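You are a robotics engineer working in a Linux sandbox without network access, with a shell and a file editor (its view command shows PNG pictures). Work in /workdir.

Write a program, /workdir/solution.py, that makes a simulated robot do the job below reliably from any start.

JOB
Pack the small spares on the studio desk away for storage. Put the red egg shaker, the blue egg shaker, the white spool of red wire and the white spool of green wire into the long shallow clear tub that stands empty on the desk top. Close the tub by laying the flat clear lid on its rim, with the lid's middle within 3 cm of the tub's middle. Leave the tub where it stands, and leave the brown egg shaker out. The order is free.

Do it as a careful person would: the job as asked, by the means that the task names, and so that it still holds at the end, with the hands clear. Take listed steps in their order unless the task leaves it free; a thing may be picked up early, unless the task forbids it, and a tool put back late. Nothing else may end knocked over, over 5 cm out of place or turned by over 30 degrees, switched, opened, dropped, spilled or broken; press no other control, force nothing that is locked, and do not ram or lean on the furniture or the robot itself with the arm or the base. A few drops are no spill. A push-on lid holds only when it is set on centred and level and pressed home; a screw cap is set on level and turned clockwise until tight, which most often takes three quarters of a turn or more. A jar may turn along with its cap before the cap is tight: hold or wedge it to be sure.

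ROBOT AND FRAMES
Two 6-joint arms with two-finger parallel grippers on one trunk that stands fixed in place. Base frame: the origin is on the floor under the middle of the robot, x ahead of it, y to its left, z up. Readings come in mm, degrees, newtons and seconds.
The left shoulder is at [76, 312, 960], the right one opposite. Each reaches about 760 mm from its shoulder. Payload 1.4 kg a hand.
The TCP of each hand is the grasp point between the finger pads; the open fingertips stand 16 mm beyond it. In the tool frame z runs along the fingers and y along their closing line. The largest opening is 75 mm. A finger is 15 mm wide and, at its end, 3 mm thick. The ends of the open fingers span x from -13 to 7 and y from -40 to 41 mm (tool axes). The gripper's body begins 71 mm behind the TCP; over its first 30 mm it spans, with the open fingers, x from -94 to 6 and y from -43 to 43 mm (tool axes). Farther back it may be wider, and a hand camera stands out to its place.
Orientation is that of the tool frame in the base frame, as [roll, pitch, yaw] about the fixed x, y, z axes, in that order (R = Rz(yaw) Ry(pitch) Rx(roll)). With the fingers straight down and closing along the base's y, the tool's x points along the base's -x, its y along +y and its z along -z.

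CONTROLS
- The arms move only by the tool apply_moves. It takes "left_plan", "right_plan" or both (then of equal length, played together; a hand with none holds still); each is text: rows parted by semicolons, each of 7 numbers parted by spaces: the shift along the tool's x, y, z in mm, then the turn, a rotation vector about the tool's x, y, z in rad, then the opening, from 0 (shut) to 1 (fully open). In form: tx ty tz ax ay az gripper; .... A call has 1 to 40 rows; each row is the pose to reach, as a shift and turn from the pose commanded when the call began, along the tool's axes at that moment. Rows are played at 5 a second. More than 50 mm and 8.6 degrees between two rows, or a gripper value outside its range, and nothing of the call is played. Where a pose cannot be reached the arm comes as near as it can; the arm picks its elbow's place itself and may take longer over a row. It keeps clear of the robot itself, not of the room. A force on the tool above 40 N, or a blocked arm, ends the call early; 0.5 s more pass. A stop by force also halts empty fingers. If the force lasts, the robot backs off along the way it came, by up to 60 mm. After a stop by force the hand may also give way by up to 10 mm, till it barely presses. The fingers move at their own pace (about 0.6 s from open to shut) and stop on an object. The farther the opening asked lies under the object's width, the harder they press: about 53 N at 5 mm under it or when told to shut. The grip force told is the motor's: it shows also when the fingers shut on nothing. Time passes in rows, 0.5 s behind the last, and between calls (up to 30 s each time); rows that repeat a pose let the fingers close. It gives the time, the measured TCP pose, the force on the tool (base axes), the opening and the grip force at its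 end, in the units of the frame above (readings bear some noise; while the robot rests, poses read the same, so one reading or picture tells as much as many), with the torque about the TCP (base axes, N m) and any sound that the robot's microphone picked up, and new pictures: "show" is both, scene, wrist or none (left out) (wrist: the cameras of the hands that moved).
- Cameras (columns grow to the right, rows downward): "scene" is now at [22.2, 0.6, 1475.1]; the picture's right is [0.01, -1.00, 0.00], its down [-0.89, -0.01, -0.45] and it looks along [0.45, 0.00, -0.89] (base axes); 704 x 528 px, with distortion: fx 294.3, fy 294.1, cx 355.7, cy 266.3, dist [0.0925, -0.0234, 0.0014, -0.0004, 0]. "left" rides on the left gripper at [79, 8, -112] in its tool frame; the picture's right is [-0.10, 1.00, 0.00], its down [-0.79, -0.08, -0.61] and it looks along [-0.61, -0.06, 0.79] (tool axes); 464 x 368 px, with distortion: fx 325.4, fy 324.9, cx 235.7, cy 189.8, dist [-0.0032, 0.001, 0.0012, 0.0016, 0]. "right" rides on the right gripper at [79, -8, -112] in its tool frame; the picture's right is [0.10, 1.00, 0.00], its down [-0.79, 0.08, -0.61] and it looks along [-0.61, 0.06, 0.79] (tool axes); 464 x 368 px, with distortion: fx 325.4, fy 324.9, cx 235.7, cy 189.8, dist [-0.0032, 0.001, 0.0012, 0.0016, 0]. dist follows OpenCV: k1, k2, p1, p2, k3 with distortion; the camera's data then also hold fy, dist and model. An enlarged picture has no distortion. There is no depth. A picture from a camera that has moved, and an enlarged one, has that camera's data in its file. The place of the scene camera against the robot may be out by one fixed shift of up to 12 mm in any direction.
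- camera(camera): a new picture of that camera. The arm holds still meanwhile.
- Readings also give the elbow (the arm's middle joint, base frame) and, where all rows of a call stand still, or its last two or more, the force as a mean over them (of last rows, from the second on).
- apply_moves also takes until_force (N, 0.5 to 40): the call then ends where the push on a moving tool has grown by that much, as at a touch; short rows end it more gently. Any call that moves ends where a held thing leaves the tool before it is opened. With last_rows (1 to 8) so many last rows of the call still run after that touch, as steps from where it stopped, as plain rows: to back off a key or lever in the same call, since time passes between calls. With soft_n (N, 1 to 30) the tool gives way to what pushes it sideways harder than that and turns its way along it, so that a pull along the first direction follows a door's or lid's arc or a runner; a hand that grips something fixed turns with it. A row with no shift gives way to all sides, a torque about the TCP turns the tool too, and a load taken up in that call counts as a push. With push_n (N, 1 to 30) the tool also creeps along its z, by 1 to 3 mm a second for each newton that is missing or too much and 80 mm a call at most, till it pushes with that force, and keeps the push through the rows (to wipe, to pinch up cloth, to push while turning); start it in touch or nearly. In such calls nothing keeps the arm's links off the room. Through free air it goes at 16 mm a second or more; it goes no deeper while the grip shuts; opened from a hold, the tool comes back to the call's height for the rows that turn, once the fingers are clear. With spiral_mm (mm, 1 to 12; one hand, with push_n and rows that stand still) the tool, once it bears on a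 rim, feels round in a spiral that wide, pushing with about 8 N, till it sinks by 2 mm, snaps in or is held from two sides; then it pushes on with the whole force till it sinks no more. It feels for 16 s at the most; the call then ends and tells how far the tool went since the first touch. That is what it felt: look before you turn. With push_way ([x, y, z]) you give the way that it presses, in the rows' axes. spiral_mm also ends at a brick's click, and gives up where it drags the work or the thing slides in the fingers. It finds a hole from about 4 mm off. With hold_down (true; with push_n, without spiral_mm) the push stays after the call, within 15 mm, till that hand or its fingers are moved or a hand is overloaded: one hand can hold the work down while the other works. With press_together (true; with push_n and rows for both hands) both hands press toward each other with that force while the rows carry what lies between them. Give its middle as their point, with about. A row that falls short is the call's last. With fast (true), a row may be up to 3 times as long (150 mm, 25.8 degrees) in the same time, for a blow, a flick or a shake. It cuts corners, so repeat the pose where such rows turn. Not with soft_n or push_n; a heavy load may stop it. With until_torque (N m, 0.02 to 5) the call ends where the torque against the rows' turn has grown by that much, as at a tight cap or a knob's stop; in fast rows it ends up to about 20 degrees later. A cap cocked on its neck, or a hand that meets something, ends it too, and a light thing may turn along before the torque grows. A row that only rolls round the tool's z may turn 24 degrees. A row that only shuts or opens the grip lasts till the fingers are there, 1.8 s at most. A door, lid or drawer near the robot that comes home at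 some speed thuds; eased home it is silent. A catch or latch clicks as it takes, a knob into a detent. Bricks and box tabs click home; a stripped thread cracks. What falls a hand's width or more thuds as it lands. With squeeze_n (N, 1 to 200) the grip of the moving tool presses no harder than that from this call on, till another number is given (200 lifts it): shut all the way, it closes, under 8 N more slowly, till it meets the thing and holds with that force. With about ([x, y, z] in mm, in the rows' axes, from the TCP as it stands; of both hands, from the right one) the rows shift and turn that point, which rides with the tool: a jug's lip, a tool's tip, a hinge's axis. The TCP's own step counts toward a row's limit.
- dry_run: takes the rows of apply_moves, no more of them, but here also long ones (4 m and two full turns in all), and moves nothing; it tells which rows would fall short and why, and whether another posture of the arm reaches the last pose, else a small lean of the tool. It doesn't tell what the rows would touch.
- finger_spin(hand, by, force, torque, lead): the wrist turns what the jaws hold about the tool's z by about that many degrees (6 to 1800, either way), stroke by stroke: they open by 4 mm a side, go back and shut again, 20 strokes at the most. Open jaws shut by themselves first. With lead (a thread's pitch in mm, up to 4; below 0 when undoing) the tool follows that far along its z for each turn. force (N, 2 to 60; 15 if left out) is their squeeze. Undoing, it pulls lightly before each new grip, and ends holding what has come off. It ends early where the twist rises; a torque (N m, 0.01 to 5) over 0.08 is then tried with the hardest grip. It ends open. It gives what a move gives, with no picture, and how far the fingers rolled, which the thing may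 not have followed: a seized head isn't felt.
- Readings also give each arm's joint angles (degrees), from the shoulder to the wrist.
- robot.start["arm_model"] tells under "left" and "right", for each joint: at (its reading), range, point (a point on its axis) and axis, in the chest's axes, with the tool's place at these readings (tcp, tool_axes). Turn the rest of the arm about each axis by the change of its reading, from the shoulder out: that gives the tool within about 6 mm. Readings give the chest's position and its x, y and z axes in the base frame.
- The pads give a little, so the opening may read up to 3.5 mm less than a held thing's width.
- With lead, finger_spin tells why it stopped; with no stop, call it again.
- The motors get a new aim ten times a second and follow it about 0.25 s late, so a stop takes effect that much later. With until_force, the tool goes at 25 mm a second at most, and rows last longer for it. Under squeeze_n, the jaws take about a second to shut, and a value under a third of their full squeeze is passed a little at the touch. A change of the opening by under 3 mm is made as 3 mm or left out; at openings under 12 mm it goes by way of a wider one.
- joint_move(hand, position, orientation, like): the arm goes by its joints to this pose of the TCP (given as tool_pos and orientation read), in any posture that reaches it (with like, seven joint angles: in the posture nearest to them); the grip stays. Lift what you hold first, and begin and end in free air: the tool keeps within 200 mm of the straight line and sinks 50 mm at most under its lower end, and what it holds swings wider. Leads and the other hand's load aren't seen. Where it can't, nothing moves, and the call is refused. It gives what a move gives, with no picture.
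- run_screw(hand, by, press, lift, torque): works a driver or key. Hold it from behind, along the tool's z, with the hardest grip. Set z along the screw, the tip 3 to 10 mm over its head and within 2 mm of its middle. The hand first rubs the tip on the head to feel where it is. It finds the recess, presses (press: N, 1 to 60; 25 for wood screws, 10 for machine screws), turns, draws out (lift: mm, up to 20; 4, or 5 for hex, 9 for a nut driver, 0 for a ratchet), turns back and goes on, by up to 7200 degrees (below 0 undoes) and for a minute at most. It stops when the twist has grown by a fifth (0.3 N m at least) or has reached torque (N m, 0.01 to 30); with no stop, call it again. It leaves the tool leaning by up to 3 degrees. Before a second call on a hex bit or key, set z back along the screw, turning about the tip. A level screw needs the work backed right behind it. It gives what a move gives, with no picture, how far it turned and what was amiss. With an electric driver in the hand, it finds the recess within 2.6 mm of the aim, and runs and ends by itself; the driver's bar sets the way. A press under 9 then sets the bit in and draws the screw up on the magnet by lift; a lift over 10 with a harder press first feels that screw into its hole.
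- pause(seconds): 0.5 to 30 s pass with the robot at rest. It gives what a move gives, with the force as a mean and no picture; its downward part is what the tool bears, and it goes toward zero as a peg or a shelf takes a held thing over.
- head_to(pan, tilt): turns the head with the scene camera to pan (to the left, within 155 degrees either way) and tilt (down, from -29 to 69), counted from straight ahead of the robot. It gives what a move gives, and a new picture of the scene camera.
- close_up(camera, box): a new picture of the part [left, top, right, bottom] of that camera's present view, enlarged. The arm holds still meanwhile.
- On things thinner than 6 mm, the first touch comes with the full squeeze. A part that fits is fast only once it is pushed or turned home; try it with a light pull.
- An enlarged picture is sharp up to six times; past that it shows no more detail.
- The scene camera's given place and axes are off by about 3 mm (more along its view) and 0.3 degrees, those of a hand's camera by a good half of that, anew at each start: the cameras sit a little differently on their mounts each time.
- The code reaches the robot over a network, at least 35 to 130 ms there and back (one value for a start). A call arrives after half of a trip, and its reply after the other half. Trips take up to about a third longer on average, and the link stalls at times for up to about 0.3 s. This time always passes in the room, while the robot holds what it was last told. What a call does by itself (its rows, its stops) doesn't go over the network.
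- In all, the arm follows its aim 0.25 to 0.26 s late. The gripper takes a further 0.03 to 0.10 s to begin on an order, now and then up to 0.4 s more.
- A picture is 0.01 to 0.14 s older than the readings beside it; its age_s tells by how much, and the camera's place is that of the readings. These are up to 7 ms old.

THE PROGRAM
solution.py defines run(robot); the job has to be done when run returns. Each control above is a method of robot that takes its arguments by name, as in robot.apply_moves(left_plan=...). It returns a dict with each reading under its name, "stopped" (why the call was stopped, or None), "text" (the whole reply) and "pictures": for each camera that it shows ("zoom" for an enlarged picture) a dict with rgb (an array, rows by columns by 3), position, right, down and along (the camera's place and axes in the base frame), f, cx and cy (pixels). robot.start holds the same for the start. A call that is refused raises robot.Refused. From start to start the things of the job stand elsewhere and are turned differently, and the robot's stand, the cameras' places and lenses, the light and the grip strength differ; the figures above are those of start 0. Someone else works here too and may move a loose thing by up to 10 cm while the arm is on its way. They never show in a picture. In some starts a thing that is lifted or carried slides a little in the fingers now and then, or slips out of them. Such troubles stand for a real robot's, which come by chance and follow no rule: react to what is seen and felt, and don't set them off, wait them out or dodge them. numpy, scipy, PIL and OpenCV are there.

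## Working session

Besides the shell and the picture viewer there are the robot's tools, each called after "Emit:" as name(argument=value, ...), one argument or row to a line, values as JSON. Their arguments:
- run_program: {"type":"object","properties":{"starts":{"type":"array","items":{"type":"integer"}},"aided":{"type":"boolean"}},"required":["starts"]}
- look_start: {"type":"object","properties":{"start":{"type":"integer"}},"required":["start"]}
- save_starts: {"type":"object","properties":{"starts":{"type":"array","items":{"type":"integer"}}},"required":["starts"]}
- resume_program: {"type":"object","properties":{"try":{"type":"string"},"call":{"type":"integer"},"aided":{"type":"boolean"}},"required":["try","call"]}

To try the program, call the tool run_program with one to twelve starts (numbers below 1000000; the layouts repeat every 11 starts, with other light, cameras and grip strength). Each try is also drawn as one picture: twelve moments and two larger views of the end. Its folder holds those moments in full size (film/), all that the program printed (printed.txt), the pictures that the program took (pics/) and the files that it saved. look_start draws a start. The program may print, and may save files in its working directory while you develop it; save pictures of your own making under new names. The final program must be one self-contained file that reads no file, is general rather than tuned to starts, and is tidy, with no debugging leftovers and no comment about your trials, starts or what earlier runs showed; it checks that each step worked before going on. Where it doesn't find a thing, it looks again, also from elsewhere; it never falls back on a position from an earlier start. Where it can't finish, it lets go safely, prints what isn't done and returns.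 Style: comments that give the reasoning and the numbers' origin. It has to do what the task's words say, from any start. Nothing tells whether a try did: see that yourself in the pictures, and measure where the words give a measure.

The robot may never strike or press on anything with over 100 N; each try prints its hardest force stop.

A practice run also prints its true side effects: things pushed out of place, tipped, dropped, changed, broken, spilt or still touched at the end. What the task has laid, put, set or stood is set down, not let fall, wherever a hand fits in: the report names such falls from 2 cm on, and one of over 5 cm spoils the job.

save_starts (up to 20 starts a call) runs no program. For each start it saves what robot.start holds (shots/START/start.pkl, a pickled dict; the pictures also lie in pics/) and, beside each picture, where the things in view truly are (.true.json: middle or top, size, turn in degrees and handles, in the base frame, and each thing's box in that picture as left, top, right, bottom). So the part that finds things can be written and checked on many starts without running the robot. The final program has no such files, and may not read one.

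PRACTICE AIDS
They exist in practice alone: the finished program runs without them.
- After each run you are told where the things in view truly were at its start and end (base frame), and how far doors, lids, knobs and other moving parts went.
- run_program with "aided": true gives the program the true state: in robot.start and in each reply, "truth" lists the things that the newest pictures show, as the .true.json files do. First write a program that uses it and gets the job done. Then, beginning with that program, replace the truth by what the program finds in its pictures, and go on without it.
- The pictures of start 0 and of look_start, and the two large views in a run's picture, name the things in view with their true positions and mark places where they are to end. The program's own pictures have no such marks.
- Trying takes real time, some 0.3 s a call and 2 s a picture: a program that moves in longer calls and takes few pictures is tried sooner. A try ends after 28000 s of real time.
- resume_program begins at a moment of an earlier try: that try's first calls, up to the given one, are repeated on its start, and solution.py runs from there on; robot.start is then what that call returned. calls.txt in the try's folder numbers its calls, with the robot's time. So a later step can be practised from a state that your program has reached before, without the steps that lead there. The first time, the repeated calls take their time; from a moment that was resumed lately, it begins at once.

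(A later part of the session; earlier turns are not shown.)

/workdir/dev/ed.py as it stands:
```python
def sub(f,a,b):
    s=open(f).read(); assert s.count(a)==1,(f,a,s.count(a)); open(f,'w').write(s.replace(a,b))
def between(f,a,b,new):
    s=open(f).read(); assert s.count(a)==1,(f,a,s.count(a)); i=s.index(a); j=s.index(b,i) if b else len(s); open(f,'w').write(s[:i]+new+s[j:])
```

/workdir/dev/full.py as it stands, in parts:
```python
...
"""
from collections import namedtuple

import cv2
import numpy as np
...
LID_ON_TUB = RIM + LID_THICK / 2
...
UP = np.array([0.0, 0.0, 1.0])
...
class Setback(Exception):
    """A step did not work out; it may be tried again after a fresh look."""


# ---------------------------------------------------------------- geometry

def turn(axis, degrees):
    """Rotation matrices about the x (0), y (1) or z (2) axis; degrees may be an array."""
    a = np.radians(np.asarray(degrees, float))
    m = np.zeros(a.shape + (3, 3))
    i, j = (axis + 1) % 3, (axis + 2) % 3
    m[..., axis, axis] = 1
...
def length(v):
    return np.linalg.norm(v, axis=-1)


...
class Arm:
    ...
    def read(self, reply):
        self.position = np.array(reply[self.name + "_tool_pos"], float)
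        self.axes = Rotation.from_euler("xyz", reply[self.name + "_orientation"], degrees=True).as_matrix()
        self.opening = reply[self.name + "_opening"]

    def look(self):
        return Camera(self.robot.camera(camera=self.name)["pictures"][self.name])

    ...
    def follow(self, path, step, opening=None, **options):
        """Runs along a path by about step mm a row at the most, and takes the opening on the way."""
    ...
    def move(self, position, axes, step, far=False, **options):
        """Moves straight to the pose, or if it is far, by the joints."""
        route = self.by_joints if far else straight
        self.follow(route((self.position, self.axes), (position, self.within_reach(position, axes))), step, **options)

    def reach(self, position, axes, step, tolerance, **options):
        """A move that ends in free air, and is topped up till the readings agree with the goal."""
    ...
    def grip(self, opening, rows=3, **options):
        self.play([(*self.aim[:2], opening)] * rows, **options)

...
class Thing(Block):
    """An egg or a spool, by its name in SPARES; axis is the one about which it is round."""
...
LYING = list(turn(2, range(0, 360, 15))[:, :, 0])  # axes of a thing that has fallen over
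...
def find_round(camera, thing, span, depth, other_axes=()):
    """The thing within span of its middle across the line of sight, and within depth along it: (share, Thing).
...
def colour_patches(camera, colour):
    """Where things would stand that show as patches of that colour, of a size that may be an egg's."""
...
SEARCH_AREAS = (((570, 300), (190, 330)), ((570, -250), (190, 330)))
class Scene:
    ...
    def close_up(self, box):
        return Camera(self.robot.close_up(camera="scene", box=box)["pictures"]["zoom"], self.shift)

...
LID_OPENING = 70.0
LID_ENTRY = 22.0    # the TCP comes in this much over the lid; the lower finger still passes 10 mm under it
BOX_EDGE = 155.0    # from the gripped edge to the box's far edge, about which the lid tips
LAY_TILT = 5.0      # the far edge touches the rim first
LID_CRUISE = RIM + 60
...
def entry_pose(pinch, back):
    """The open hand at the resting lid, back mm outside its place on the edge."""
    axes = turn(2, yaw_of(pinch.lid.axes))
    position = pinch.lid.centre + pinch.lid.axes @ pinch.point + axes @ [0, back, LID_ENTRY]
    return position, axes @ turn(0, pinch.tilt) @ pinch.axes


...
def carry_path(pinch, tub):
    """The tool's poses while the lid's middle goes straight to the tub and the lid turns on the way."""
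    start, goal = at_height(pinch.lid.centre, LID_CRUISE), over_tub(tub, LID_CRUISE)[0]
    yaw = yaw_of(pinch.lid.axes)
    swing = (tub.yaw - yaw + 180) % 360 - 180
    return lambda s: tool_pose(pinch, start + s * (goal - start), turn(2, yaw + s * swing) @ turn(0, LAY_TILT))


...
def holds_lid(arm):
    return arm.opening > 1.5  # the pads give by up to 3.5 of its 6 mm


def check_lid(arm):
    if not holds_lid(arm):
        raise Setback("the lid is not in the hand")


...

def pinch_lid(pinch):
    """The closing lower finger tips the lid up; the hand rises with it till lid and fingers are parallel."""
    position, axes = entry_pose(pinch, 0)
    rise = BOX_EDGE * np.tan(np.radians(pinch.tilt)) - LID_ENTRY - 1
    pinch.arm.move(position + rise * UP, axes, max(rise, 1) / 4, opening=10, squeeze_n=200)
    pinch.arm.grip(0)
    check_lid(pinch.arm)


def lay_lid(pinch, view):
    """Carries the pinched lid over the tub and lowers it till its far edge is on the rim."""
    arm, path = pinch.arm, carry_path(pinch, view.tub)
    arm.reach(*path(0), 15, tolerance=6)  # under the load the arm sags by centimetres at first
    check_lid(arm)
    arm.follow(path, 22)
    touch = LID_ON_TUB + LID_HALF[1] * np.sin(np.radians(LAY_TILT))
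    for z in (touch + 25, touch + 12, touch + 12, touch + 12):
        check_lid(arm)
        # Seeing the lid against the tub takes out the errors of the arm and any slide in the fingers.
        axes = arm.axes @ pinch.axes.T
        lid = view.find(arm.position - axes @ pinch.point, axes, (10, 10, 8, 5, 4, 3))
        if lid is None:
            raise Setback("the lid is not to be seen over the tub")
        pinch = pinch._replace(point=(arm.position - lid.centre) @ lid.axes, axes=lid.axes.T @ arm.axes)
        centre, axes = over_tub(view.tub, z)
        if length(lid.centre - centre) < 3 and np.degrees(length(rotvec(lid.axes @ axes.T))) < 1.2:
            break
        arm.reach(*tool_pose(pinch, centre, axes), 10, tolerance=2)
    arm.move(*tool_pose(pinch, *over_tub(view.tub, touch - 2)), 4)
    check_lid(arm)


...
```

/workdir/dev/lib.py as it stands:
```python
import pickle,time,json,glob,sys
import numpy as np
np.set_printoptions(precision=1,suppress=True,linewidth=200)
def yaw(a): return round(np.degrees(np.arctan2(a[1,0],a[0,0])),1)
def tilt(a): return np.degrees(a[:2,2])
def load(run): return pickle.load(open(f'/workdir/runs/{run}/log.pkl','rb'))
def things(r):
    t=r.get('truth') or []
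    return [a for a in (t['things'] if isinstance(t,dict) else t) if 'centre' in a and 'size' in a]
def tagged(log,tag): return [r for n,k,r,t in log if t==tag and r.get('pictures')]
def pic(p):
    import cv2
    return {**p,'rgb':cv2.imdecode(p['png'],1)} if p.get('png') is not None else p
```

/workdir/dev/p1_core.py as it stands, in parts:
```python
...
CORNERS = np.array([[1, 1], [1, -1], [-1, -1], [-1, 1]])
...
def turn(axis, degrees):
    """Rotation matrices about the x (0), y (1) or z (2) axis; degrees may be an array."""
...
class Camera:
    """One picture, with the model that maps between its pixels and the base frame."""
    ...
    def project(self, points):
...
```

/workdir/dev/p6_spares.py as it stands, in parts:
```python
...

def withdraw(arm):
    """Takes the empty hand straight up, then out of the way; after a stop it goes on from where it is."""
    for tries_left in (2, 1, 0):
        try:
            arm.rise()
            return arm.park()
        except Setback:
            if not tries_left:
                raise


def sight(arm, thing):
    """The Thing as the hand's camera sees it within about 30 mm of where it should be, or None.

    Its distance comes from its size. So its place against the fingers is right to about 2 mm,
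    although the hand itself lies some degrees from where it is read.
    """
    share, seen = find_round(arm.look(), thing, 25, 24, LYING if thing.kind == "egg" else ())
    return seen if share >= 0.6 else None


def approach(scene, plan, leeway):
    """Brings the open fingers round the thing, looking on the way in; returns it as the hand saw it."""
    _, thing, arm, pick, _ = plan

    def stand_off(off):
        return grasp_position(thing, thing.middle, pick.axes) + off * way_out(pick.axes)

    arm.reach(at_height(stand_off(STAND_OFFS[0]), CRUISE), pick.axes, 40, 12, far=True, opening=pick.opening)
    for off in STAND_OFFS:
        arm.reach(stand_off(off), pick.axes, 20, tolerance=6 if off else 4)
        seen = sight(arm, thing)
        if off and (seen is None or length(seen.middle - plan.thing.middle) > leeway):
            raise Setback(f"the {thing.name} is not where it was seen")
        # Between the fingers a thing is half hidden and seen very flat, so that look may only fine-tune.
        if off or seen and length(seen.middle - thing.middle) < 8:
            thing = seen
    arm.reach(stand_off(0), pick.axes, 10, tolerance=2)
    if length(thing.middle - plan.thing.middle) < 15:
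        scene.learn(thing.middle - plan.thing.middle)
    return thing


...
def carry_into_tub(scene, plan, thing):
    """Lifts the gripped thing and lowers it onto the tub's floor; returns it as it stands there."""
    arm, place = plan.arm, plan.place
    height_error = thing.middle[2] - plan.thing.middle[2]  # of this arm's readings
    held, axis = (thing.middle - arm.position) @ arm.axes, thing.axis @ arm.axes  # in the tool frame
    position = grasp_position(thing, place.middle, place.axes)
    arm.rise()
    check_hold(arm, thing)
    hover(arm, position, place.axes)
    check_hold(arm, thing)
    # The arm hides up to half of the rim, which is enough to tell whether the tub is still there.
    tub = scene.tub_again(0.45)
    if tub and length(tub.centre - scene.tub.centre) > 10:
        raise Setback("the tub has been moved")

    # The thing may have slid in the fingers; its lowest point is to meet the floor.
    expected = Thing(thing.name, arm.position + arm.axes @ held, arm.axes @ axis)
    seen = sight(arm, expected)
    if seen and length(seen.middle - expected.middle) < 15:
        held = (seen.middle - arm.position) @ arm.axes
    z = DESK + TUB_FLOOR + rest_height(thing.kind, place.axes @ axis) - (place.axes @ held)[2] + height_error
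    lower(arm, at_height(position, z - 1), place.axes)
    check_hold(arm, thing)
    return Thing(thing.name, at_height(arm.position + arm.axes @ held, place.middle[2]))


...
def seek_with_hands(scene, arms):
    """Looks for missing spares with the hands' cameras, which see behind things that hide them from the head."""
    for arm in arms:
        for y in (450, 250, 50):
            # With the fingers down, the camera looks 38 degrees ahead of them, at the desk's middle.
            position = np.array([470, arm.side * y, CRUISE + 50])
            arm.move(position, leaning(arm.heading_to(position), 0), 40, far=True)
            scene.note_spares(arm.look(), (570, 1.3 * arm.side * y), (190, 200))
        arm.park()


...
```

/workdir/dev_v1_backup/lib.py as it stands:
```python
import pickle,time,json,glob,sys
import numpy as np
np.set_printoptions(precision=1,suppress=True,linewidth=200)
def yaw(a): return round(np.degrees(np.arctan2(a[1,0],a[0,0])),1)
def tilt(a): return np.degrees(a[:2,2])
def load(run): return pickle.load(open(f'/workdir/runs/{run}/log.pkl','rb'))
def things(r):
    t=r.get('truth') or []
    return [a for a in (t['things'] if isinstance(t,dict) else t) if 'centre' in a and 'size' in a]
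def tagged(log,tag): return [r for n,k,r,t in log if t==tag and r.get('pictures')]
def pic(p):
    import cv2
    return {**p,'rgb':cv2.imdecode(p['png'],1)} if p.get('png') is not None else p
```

Emit:
resume_program(
  try="019_start75",
  call=281,
  aided=true,
)

```text
start 75: the program ran to its end; ended at 576 s after 20 calls; force stops 0; side effects: tub a lid on the floor; tub a lid was dropped, not set down; tub lid was let fall 84 cm into its place; picture: runs/020_start75/film.png
truly, at the start (base frame, mm): wire spool middle [549.0, 352.0, 835.0], turned -161.0 degrees; clear tub top [590.0, 76.0, 823.0], turned 7.0 degrees; egg shaker middle [663.0, 308.0, 848.0], turned 40.0 degrees; egg shaker middle [526.0, -276.0, 848.0], turned -76.0 degrees; wire spool middle [616.0, -262.0, 835.0], turned 128.0 degrees; tub lid middle [560.0, -420.0, 873.0], turned -90.0 degrees; clear tub middle [590.0, 76.0, 857.0], turned 7.0 degrees; fuse box middle [560.0, -420.0, 845.0], turned -90.0 degrees; white note key middle [529.0, 511.0, 610.0], slid to -0.0 (shut 0.0, open 9.0); white note key middle [529.0, 487.0, 610.0], slid to -0.0 (shut 0.0, open 9.0); white note key middle [537.0, 536.0, 610.0], slid to -0.0 (shut 0.0, open 9.0); white note key middle [529.0, 581.0, 610.0], slid to -0.0 (shut 0.0, open 9.0); white note key middle [537.0, 556.0, 610.0], slid to -0.0 (shut 0.0, open 9.0); white note key middle [537.0, 462.0, 610.0], slid to -0.0 (shut 0.0, open 9.0); white note key middle [537.0, 442.0, 610.0], slid to -0.0 (shut 0.0, open 9.0); white note key middle [529.0, 417.0, 610.0], slid to -0.0 (shut 0.0, open 9.0)
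truly, at the end (base frame, mm): wire spool middle [561.0, 155.0, 839.0], turned -155.0 degrees; clear tub top [590.0, 76.0, 823.0], turned 7.0 degrees; egg shaker middle [663.0, 308.0, 848.0], turned 40.0 degrees; egg shaker middle [604.0, -1.0, 852.0], turned -153.0 degrees; wire spool middle [590.0, 71.0, 839.0], turned -179.0 degrees; tub lid middle [93.0, -456.0, 8.0], turned -136.0 degrees; clear tub middle [590.0, 76.0, 857.0], turned 7.0 degrees; fuse box middle [560.0, -420.0, 845.0], turned -90.0 degrees; white note key middle [529.0, -312.0, 610.0], slid to -0.0 (shut 0.0, open 9.0); white note key middle [537.0, -337.0, 610.0], slid to -0.0 (shut 0.0, open 9.0); white note key middle [537.0, -286.0, 610.0], slid to -0.0 (shut 0.0, open 9.0); white note key middle [537.0, -266.0, 610.0], slid to -0.0 (shut 0.0, open 9.0); white note key middle [529.0, -241.0, 610.0], slid to -0.0 (shut 0.0, open 9.0); black note key middle [571.0, -253.0, 617.0], slid to -0.0 (shut 0.0, open 9.0); black note key middle [571.0, -229.0, 617.0], slid to -0.0 (shut 0.0, open 9.0); white note key middle [537.0, -216.0, 610.0], slid to -0.0 (shut 0.0, open 9.0)
truly, parts that move: white note key slides from 0 (shut) to 9 (open) mm: -0 at the start, -0 to -0 on the way, -0 at the end; black note key slides from 0 (shut) to 9 (open) mm: -0 at the start, -0 to -0 on the way, -0 at the end
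[451.3, -327.1, 880.2] 40.0 0.1 None s20 [([543.0, -436.0, 876.0], -101.0, 5)]
[451.1, -327.7, 880.2] 37.0 0.5 None s21 [([543.0, -436.0, 877.0], -101.0, 6)]
[451.2, -327.8, 880.5] 37.0 0.0 None s22 [([543.0, -436.0, 877.0], -101.0, 6)]
[451.2, -327.9, 881.0] 34.0 0.2 None s23 [([542.0, -437.0, 877.0], -101.0, 8)]
[451.3, -328.0, 881.2] 31.1 0.2 None s24 [([541.0, -437.0, 878.0], -102.0, 9)]
[451.3, -328.0, 881.2] 31.1 0.4 None s25 [([541.0, -437.0, 878.0], -102.0, 9)]
[451.0, -328.8, 880.6] 27.2 0.0 None s26 [([534.0, -438.0, 878.0], -104.0, 12)]
[450.8, -328.7, 879.5] 27.2 0.0 None s27 [([533.0, -438.0, 879.0], -104.0, 15)]
[451.9, -328.6, 877.9] 24.1 0.0 None s28 [([106.0, -477.0, 86.0], -146.0, 52)]
[451.9, -328.4, 877.2] 21.1 0.0 None s29 [([93.0, -456.0, 8.0], -136.0, 0)]
```

```bash
cd /workdir/runs/020_start75; python3 -c "
import cv2,numpy as np,glob
im=[cv2.resize(cv2.imread(f's{x}.png'),(460,345)) for x in (20,24,27)];cv2.imwrite('/workdir/pics/a.png',np.hstack(im))"; cd /workdir/dev; python3 -c "
from lib import *
log=load('018_start75');print([t for t in things(log[311][2]) if t['name'] in('fuse box','tub lid')])"
```

```text
[{'name': 'tub lid', 'centre': [544.0, -436.0, 873.0], 'size': [185.0, 355.0, 6.0], 'yaw': -100.0, 'tilt': 0, 'foot_top_z': [870.0, 876.0]}, {'name': 'fuse box', 'centre': [560.0, -420.0, 845.0], 'size': [125.0, 100.0, 50.0], 'yaw': -90.0, 'tilt': 0, 'foot_top_z': [820.0, 870.0]}]
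```

View /workdir/pics/a.png

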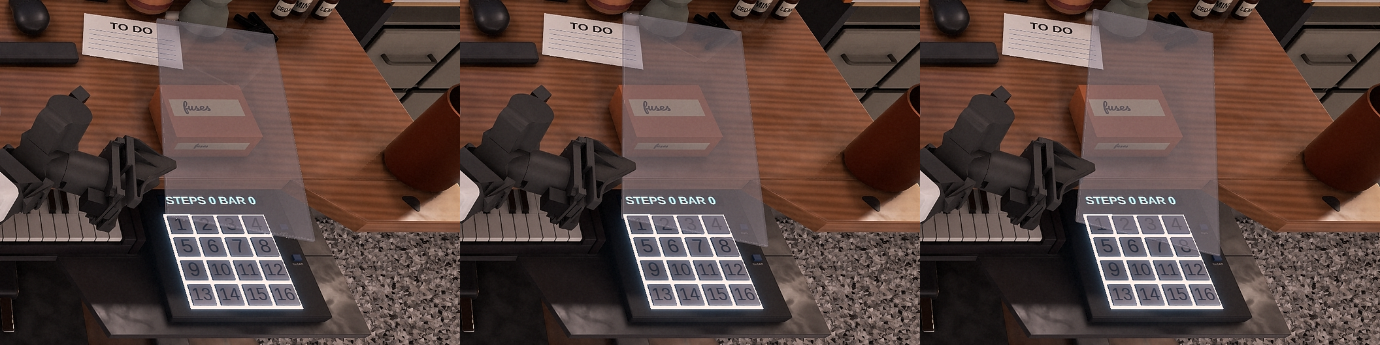

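```bash
cd /workdir/dev; cat > t21.py <<'EOF'
from lib import *
from scipy.spatial.transform import Rotation as Ro
for d in sorted(sum([glob.glob('/workdir/runs/'+a+'*') for a in sys.argv[1:]],[])):
    log=load(d.split('/')[-1]);z=[]
    for i,(n,k,r,t) in enumerate(log):
        if n=='note' and k['what']=='plan_pinch': v=k['v'][0];z=[];first=True;en=None
        if n=='apply_moves':
            a='left' if 'left_plan' in k else 'right';last=r
            if 'approach_lid' in t: en=r
            if 'pinch_lid' in t: z.append((round(r[a+'_tool_pos'][2]),r[a+'_opening'],r['stopped'] and 'STOP'))
        if n=='close_up' and 'lay_lid' in t and z and first:
            first=False;T=[x for x in things(r) if x['name']=='tub lid'][0];f=log[i+1][1]['v'][0]
            if f: p=(np.array(last[a+'_tool_pos'])-f['centre'])@f['axes'];print(d[-2:],int(v['point'][0]),v['tilt'],'entry',round(en[a+'_tool_pos'][2]),*[f'{x[0]}/{x[1]:.0f}{x[2] or ""}' for x in z],'point',p-v['point'])
EOF
python3 t21.py 016 017 018
```

```text
44 -70 12 entry 898 904/9 914/5 point [5.2 4.6 1.8]
45 -90 12 entry 898 896/10 918/6 point [12.  18.2  7.1]
46 -70 16 entry 894 906/9 912/6 point [ 6.4 24.4  7.6]
47 -90 16 entry 892 908/10 919/5 point [ 8.5 18.3  6.1]
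48 -70 12 entry 898 896/10 898/5 point [ 3.6 10.4 -3.4]
49 -110 8 entry 893 889/10 898/5 point [-1.6 11.2  3.8]
50 -70 12 entry 894 908/9 910/8 point [ 9.2 18.7  8.8]
51 -70 16 entry 893 901/10 920/5 point [13.2 16.8  0.7]
52 -70 8 entry 894 900/10 917/5 point [18.3 13.2  7.9]
53 -90 8 entry 895 898/10 911/6 point [ 10.2 -11.5   4.5]
54 -90 12 entry 895 897/10 911/5 point [ 8.  20.5  3.6]
55 -70 12 entry 897 898/10 915/5 point [1.7 0.3 1.3]
56 -90 12 entry 896 896/10 920/5 point [ 9.4 15.9  7.2]
57 -70 16 entry 895 909/10 929/5 point [ 8.5 22.   8. ]
58 -90 16 entry 894 912/10 920/5 point [ 3.9 18.6  5. ]
59 -70 12 entry 897 904/10 904/5 point [ 3.7 15.7 -3. ]
60 -110 8 entry 897 898/10 902/5 point [-3.2 11.8  4.9]
61 -70 16 entry 895 914/10 921/6 point [ 7.7 19.3  9.1]
62 -70 16 entry 894 914/10 923/5 point [14.4 18.3  0.9]
63 -70 8 entry 902 899/10 914/5 point [16.2 15.9  8.4]
64 -90 8 entry 899 900/11 918/5 point [ 8.7 16.9  9. ]
65 -110 16 entry 892 918/8 922/6 point [10.6 20.4  3.1]
66 -70 16 entry 891 904/10 924/5 point [3.  1.9 2.3]
67 -50 12 entry 895 900/10 924/5 point [11.4 14.6  3.2]
69 -90 12 entry 899 902/10 912/5 point [ 5.6 15.6  5.4]
72 -110 16 entry 895 908/10 914/6 point [ 6.5 21.7  9.1]
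```

```bash
cd /workdir/dev; python3 - <<'EOF'
open('/workdir/solution.py','w').write(open('p1_core.py').read()+'''
def run(robot):
    r=robot.camera(camera="left");p=r["pictures"]["left"];c=Camera(p);im=np.array(p["rgb"])[...,::-1].copy();im=cv2.resize(im,None,fx=2,fy=2)
    print(r["left_tool_pos"],r["left_orientation"],r["left_opening"])
    t=r["truth"];t=t["things"] if isinstance(t,dict) else t
    for a in t:
        if a["name"] in("tub lid","fuse box"):
            R=turn(2,a["yaw"]);h=np.array(a["size"])/2
            for sz in(-1,1):
                P=np.array(a["centre"])+np.c_[CORNERS*h[:2],[sz*h[2]]*4]@R.T
                pts=np.concatenate([np.linspace(P[i],P[i-1],60) for i in range(4)])
                for u,v in c.project(pts)*2:
                    if abs(u)<2000 and abs(v)<2000: cv2.circle(im,(int(u),int(v)),1,(0,255,0) if a["name"]=="tub lid" else (255,255,0),-1)
    cv2.imwrite("w.png",im)
''')
EOF
```

```text
(no output)
```

Emit:
resume_program(
  try="019_start75",
  call=281,
  aided=true,
)

```text
start 75: the program crashed; ended at 566 s after 1 calls; force stops 0; side effects: tub a lid is still touched; picture: runs/021_start75/film.png
truly, at the start (base frame, mm): wire spool middle [549.0, 352.0, 835.0], turned -161.0 degrees; clear tub top [590.0, 76.0, 823.0], turned 7.0 degrees; egg shaker middle [663.0, 308.0, 848.0], turned 40.0 degrees; egg shaker middle [526.0, -276.0, 848.0], turned -76.0 degrees; wire spool middle [616.0, -262.0, 835.0], turned 128.0 degrees; tub lid middle [560.0, -420.0, 873.0], turned -90.0 degrees; clear tub middle [590.0, 76.0, 857.0], turned 7.0 degrees; fuse box middle [560.0, -420.0, 845.0], turned -90.0 degrees; white note key middle [529.0, 511.0, 610.0], slid to -0.0 (shut 0.0, open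 9.0); white note key middle [529.0, 487.0, 610.0], slid to -0.0 (shut 0.0, open 9.0); white note key middle [537.0, 536.0, 610.0], slid to -0.0 (shut 0.0, open 9.0); white note key middle [529.0, 581.0, 610.0], slid to -0.0 (shut 0.0, open 9.0); white note key middle [537.0, 556.0, 610.0], slid to -0.0 (shut 0.0, open 9.0); white note key middle [537.0, 462.0, 610.0], slid to -0.0 (shut 0.0, open 9.0); white note key middle [537.0, 442.0, 610.0], slid to -0.0 (shut 0.0, open 9.0); white note key middle [529.0, 417.0, 610.0], slid to -0.0 (shut 0.0, open 9.0)
truly, at the end (base frame, mm): wire spool middle [561.0, 155.0, 839.0], turned -155.0 degrees; clear tub top [590.0, 76.0, 823.0], turned 7.0 degrees; egg shaker middle [663.0, 308.0, 848.0], turned 40.0 degrees; egg shaker middle [604.0, -1.0, 852.0], turned -153.0 degrees; wire spool middle [590.0, 71.0, 839.0], turned -179.0 degrees; tub lid middle [544.0, -436.0, 874.0], turned -100.0 degrees; clear tub middle [590.0, 76.0, 857.0], turned 7.0 degrees; fuse box middle [560.0, -420.0, 845.0], turned -90.0 degrees; white note key middle [529.0, -312.0, 610.0], slid to -0.0 (shut 0.0, open 9.0); white note key middle [537.0, -337.0, 610.0], slid to -0.0 (shut 0.0, open 9.0); white note key middle [537.0, -286.0, 610.0], slid to -0.0 (shut 0.0, open 9.0); white note key middle [537.0, -266.0, 610.0], slid to -0.0 (shut 0.0, open 9.0); white note key middle [529.0, -241.0, 610.0], slid to -0.0 (shut 0.0, open 9.0); black note key middle [571.0, -253.0, 617.0], slid to -0.0 (shut 0.0, open 9.0); black note key middle [571.0, -229.0, 617.0], slid to -0.0 (shut 0.0, open 9.0); white note key middle [537.0, -216.0, 610.0], slid to -0.0 (shut 0.0, open 9.0)
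truly, parts that move: white note key slides from 0 (shut) to 9 (open) mm: -0 at the start, -0 to -0 on the way, -0 at the end; black note key slides from 0 (shut) to 9 (open) mm: -0 at the start, -0 to -0 on the way, -0 at the end
Traceback (most recent call last):
  File "solution.py", line 133, in run
    print(r["left_tool_pos"],r["left_orientation"],r["left_opening"])
          ~^^^^^^^^^^^^^^^^^
KeyError: 'left_tool_pos'
```

View /workdir/runs/021_start75/w.png

```text
The path /workdir/runs/021_start75/w.png does not exist. Please provide a valid path.
```

```bash
cd /workdir; sed -i '/print(r\["left_tool_pos"\]/d' solution.py
```

```text
(no output)
```

Emit:
resume_program(
  try="019_start75",
  call=281,
  aided=true,
)

```text
start 75: the program ran to its end; ended at 566 s after 1 calls; force stops 0; side effects: tub a lid is still touched; picture: runs/022_start75/film.png
truly, at the start (base frame, mm): wire spool middle [549.0, 352.0, 835.0], turned -161.0 degrees; clear tub top [590.0, 76.0, 823.0], turned 7.0 degrees; egg shaker middle [663.0, 308.0, 848.0], turned 40.0 degrees; egg shaker middle [526.0, -276.0, 848.0], turned -76.0 degrees; wire spool middle [616.0, -262.0, 835.0], turned 128.0 degrees; tub lid middle [560.0, -420.0, 873.0], turned -90.0 degrees; clear tub middle [590.0, 76.0, 857.0], turned 7.0 degrees; fuse box middle [560.0, -420.0, 845.0], turned -90.0 degrees; white note key middle [529.0, 511.0, 610.0], slid to -0.0 (shut 0.0, open 9.0); white note key middle [529.0, 487.0, 610.0], slid to -0.0 (shut 0.0, open 9.0); white note key middle [537.0, 536.0, 610.0], slid to -0.0 (shut 0.0, open 9.0); white note key middle [529.0, 581.0, 610.0], slid to -0.0 (shut 0.0, open 9.0); white note key middle [537.0, 556.0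, 610.0], slid to -0.0 (shut 0.0, open 9.0); white note key middle [537.0, 462.0, 610.0], slid to -0.0 (shut 0.0, open 9.0); white note key middle [537.0, 442.0, 610.0], slid to -0.0 (shut 0.0, open 9.0); white note key middle [529.0, 417.0, 610.0], slid to -0.0 (shut 0.0, open 9.0)
truly, at the end (base frame, mm): wire spool middle [561.0, 155.0, 839.0], turned -155.0 degrees; clear tub top [590.0, 76.0, 823.0], turned 7.0 degrees; egg shaker middle [663.0, 308.0, 848.0], turned 40.0 degrees; egg shaker middle [604.0, -1.0, 852.0], turned -153.0 degrees; wire spool middle [590.0, 71.0, 839.0], turned -179.0 degrees; tub lid middle [544.0, -436.0, 874.0], turned -100.0 degrees; clear tub middle [590.0, 76.0, 857.0], turned 7.0 degrees; fuse box middle [560.0, -420.0, 845.0], turned -90.0 degrees; white note key middle [529.0, -312.0, 610.0], slid to -0.0 (shut 0.0, open 9.0); white note key middle [537.0, -337.0, 610.0], slid to -0.0 (shut 0.0, open 9.0); white note key middle [537.0, -286.0, 610.0], slid to -0.0 (shut 0.0, open 9.0); white note key middle [537.0, -266.0, 610.0], slid to -0.0 (shut 0.0, open 9.0); white note key middle [529.0, -241.0, 610.0], slid to -0.0 (shut 0.0, open 9.0); black note key middle [571.0, -253.0, 617.0], slid to -0.0 (shut 0.0, open 9.0); black note key middle [571.0, -229.0, 617.0], slid to -0.0 (shut 0.0, open 9.0); white note key middle [537.0, -216.0, 610.0], slid to -0.0 (shut 0.0, open 9.0)
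truly, parts that move: white note key slides from 0 (shut) to 9 (open) mm: -0 at the start, -0 to -0 on the way, -0 at the end; black note key slides from 0 (shut) to 9 (open) mm: -0 at the start, -0 to -0 on the way, -0 at the end
```

View /workdir/runs/022_start75/w.png

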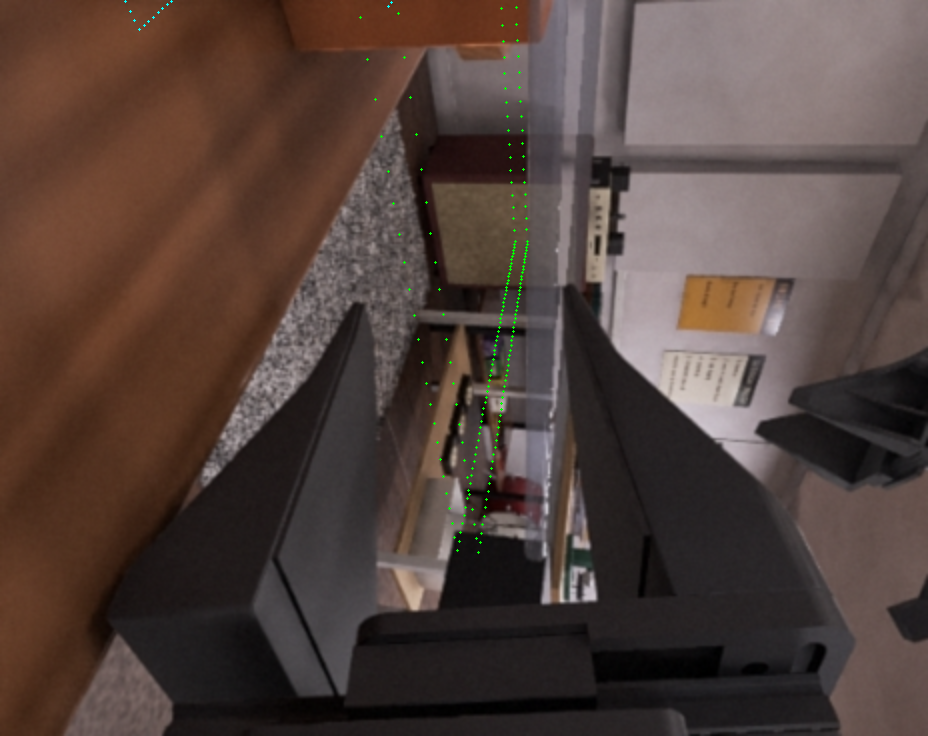

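```bash
cd /workdir/dev; cat camfit.py | head -50; python3 - <<'EOF'
from lib import *
log=load('017_start59')
i=[i for i,(n,k,r,t) in enumerate(log) if n=='camera'][0]
t=log[i][2]['truth'];print(type(t),list(t)[:3] if isinstance(t,dict) else t[:2]);print(log[i][2].keys())
EOF
ls /workdir/runs/022_start75/pics | tail -4
```

```text
import numpy as np, cv2, pickle, json
from scipy.spatial.transform import Rotation as Rot
from scipy.optimize import least_squares
def proj(p,P,d=np.zeros(6)):
    R=np.array([p['right'],p['down'],p['along']]).T
    R=Rot.from_rotvec(np.radians(d[3:])).as_matrix()@R
    c=(P-np.array(p['position'])-d[:3])@R
    K=np.array([[p['f'],0,p['cx']],[0,p.get('fy',p['f']),p['cy']],[0,0,1]])
    return cv2.projectPoints(c.reshape(-1,1,3),np.zeros(3),np.zeros(3),K,np.array(p.get('dist',np.zeros(5)),float))[0].reshape(-1,2)
def corners(t):
    s=np.array(t['size'])/2
    c=np.array([[a,b,d] for a in(-1,1) for b in (-1,1) for d in (-1,1)])*s
    return c@Rot.from_euler('z',t['yaw'],degrees=True).as_matrix().T+t['centre']
if __name__=='__main__':
  np.set_printoptions(precision=1,suppress=True,linewidth=200)
  for i in range(20):
    p=pickle.load(open(f'../shots/{i}/start.pkl','rb'))['pictures']['scene']
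    T=[t for t in json.load(open(f'../shots/{i}/pics/000_scene.true.json'))['things'] if 'box' in t and 'size' in t and t['name'] in('tub lid','clear tub','fuse box')]
    def res(d):
        r=[]
        for t in T:
            u=proj(p,corners(t),np.r_[d,0,0,0]);r+=list(np.r_[u.min(0),u.max(0)]-t['box'])
        return np.array(r)
    o=least_squares(res,np.zeros(3),loss='soft_l1');print(i,o.x,res(o.x))
<class 'list'> [{'name': 'wire spool', 'centre': [552.0, 271.0, 835.0], 'size': [56.0, 55.0, 30.0], 'yaw': -32.0, 'tilt': 0, 'foot_top_z': [820.0, 850.0]}, {'name': 'clear tub', 'top': [580.0, 50.0, 823.0], 'size': [146.0, 316.0], 'yaw': 0.0}]
dict_keys(['stopped', 'text', 'taken', 'truth', 'pictures'])
327_zoom.json
327_zoom.png
328_left.json
328_left.png
```

```bash
cd /workdir/dev; python3 - <<'EOF'
from ed import *
sub('p1_core.py','from collections import namedtuple\n','from collections import namedtuple\nfrom contextlib import suppress\n')
sub('p1_core.py','''after a fresh look."""
''','''after a fresh look."""


def persist(step, *arguments):
    """Runs a step that can go on from wherever it was stopped, up to three times."""
    for _ in range(2):
        with suppress(Setback):
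            return step(*arguments)
    return step(*arguments)
''')
between('p6_spares.py','def withdraw(arm):','def sight(','''def withdraw(arm):
    """Takes the empty hand straight up, then out of the way."""
    persist(arm.rise)
    persist(arm.park)


''')
between('p7_lid.py','LID_ENTRY = 22.0','LAY_TILT =','''# Stretched out to the lid, the hand hangs 10 to 30 mm lower than it is read. Coming in this much over
# the lid, it has the lid between the open fingers either way.
LID_ENTRY = 27.0
PINCH_RISE = 18.0   # then the gripped edge is 15 to 35 mm up, and the lid does not yet slide on its box
''')
between('p7_lid.py','def pinch_lid(pinch):','    touch = LID_ON_TUB','''def pinch_lid(pinch):
    """The hand rises as it closes, so that the lower finger comes first; the upper one would tip the lid off."""
    position, axes = entry_pose(pinch, 0)
    with suppress(Setback):  # as the lid comes parallel to the fingers it is loose, and may be taken for lost
        pinch.arm.move(position + PINCH_RISE * UP, axes, 4, opening=10, squeeze_n=200)


def carry_lid(pinch, tub, goal):
    """Lifts the lid from wherever it is on its path, and takes it over the box (goal 0) or the tub (1)."""
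    arm, path = pinch.arm, carry_path(pinch, tub)
    arm.grip(0)
    check_lid(arm)
    here = min(np.linspace(0, 1, 21), key=lambda s: length((path(s)[0] - arm.position)[:2]))
    arm.reach(*path(here), 15, tolerance=6)  # under the load the arm sags by centimetres at first
    check_lid(arm)
    arm.follow(lambda s: path(here + s * (goal - here)), 22)


def lay_lid(pinch, view):
    """Carries the pinched lid over the tub and lowers it till its far edge is on the rim."""
    arm = pinch.arm
    carry_lid(pinch, view.tub, 1)
''')
between('p7_lid.py','            lay_lid(pinch, view)\n','            raise\n','''            persist(lay_lid, pinch, view)
        except Setback:
            if holds_lid(arm):
                carry_lid(pinch, view.tub, 0)
                arm.move(*origin, 10)
''')
EOF
sh build.sh; cat > x5.py <<'EOF'


# ---- experiment: true height of the fingers at the lid
_pl = pinch_lid
def pinch_lid(pinch):
    arm = pinch.arm
    p, a = entry_pose(pinch, 0)
    for k in range(1, 16):
        arm.move(p + 4 * k * UP, a, 4)
        t = arm.robot.close_up(camera="scene", box=[400, 200, 640, 380])["truth"]
        z = [x for x in t if x["name"] == "tub lid"][0]["centre"][2]
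        if z >= 875: break
    tip = arm.position + arm.axes @ [0, 0, 16] - arm.opening / 2 * UP
    print("e", round(870 + (z - 873) * 2.3 - tip[2]), "read", arm.position, z, pinch.point[0], pinch.tilt)
    arm.reach(p, a, 5, 3)
    _pl(pinch)
EOF
cat full.py x5.py rec.py > ../solution.py; python3 an.py 018_start75 | grep "seek_with.*camera" | head -3 | cut -c1-40; python3 - <<'EOF'
from lib import *
from full import *
log=load('018_start75');ii=[i for i,(n,k,r,t) in enumerate(log) if n=='camera' and 'seek_with' in t][:3];ims=[]
for i in ii:
    cam=Camera(pic(log[i][2]['pictures']['left']));ims.append(cam.rgb[...,::-1])
    for m in colour_patches(cam,'blue'):
        s,e=find_round(cam,Thing('blue egg',m),20,40,LYING);print(i,m,round(s,2),e.middle,e.axis)
cv2.imwrite('/workdir/pics/a.png',np.hstack(ims))
EOF
```

```text
145 c123 seek2/seek_with_hands/look came
147 c125 seek2/seek_with_hands/look came
149 c127 seek2/seek_with_hands/look came
145 [695.9 311.  846. ] 0.89 [682.6 316.4 857.7] [0. 0. 1.]
145 [1565.9   22.6  846. ] 0.68 [2257.5 -199.6  695.2] [-0.9  0.5  0. ]
145 [673.  853.6 846. ] 0.31 [643.8 797.1 861.1] [0. 0. 1.]
145 [846.2 654.9 846. ] 0.31 [743.9 605.2 878.2] [0. 0. 1.]
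147 [688.7 298.2 846. ] 0.5 [678.5 305.8 856.2] [0. 0. 1.]
149 [1305.6  106.   846. ] 0.4 [1346.8  106.5  830. ] [0. 0. 1.]
149 [ 437.  -175.4  846. ] 0.39 [ 451.7 -181.   856.5] [0. 0. 1.][ WARN:0@6.513] global loadsave.cpp:1063 imwrite_ Unsupported depth image for selected encoder is fallbacked to CV_8U.
```

View /workdir/pics/a.png

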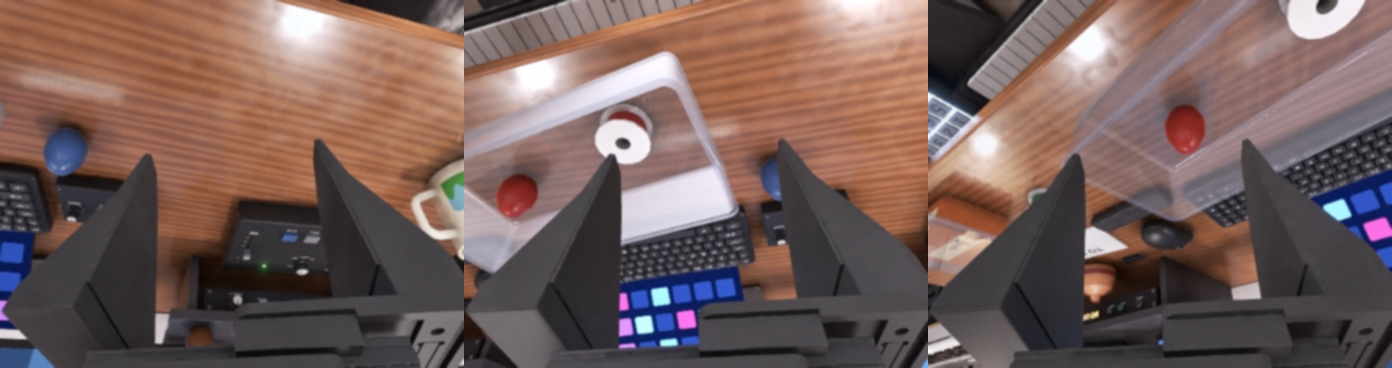

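```bash
cd /workdir/dev; python3 - <<'EOF'
from ed import *
sub('p6_spares.py','''    for arm in arms:
        for y in (450, 250, 50):''','''    for arm, area in zip(arms, SEARCH_AREAS):
        for y in (450, 250, 50):''')
sub('p6_spares.py','(570, 1.3 * arm.side * y), (190, 200))','*area)')
sub('p6_spares.py','''def sight(arm, thing):
    """The Thing as the hand's camera sees it within about 30 mm of where it should be, or None.''','''def sight(arm, thing, span):
    """The Thing as the hand's camera sees it within about span of where it should be, or None.''')
sub('p6_spares.py','thing, 25, 24, LYING','thing, span, span, LYING')
sub('p6_spares.py','seen = sight(arm, thing)','seen = sight(arm, thing, leeway + 5)')
sub('p6_spares.py','seen = sight(arm, expected)','seen = sight(arm, expected, 25)')
EOF
sh build.sh; cat full.py x5.py rec.py > ../solution.py
```

```text
(no output)
```

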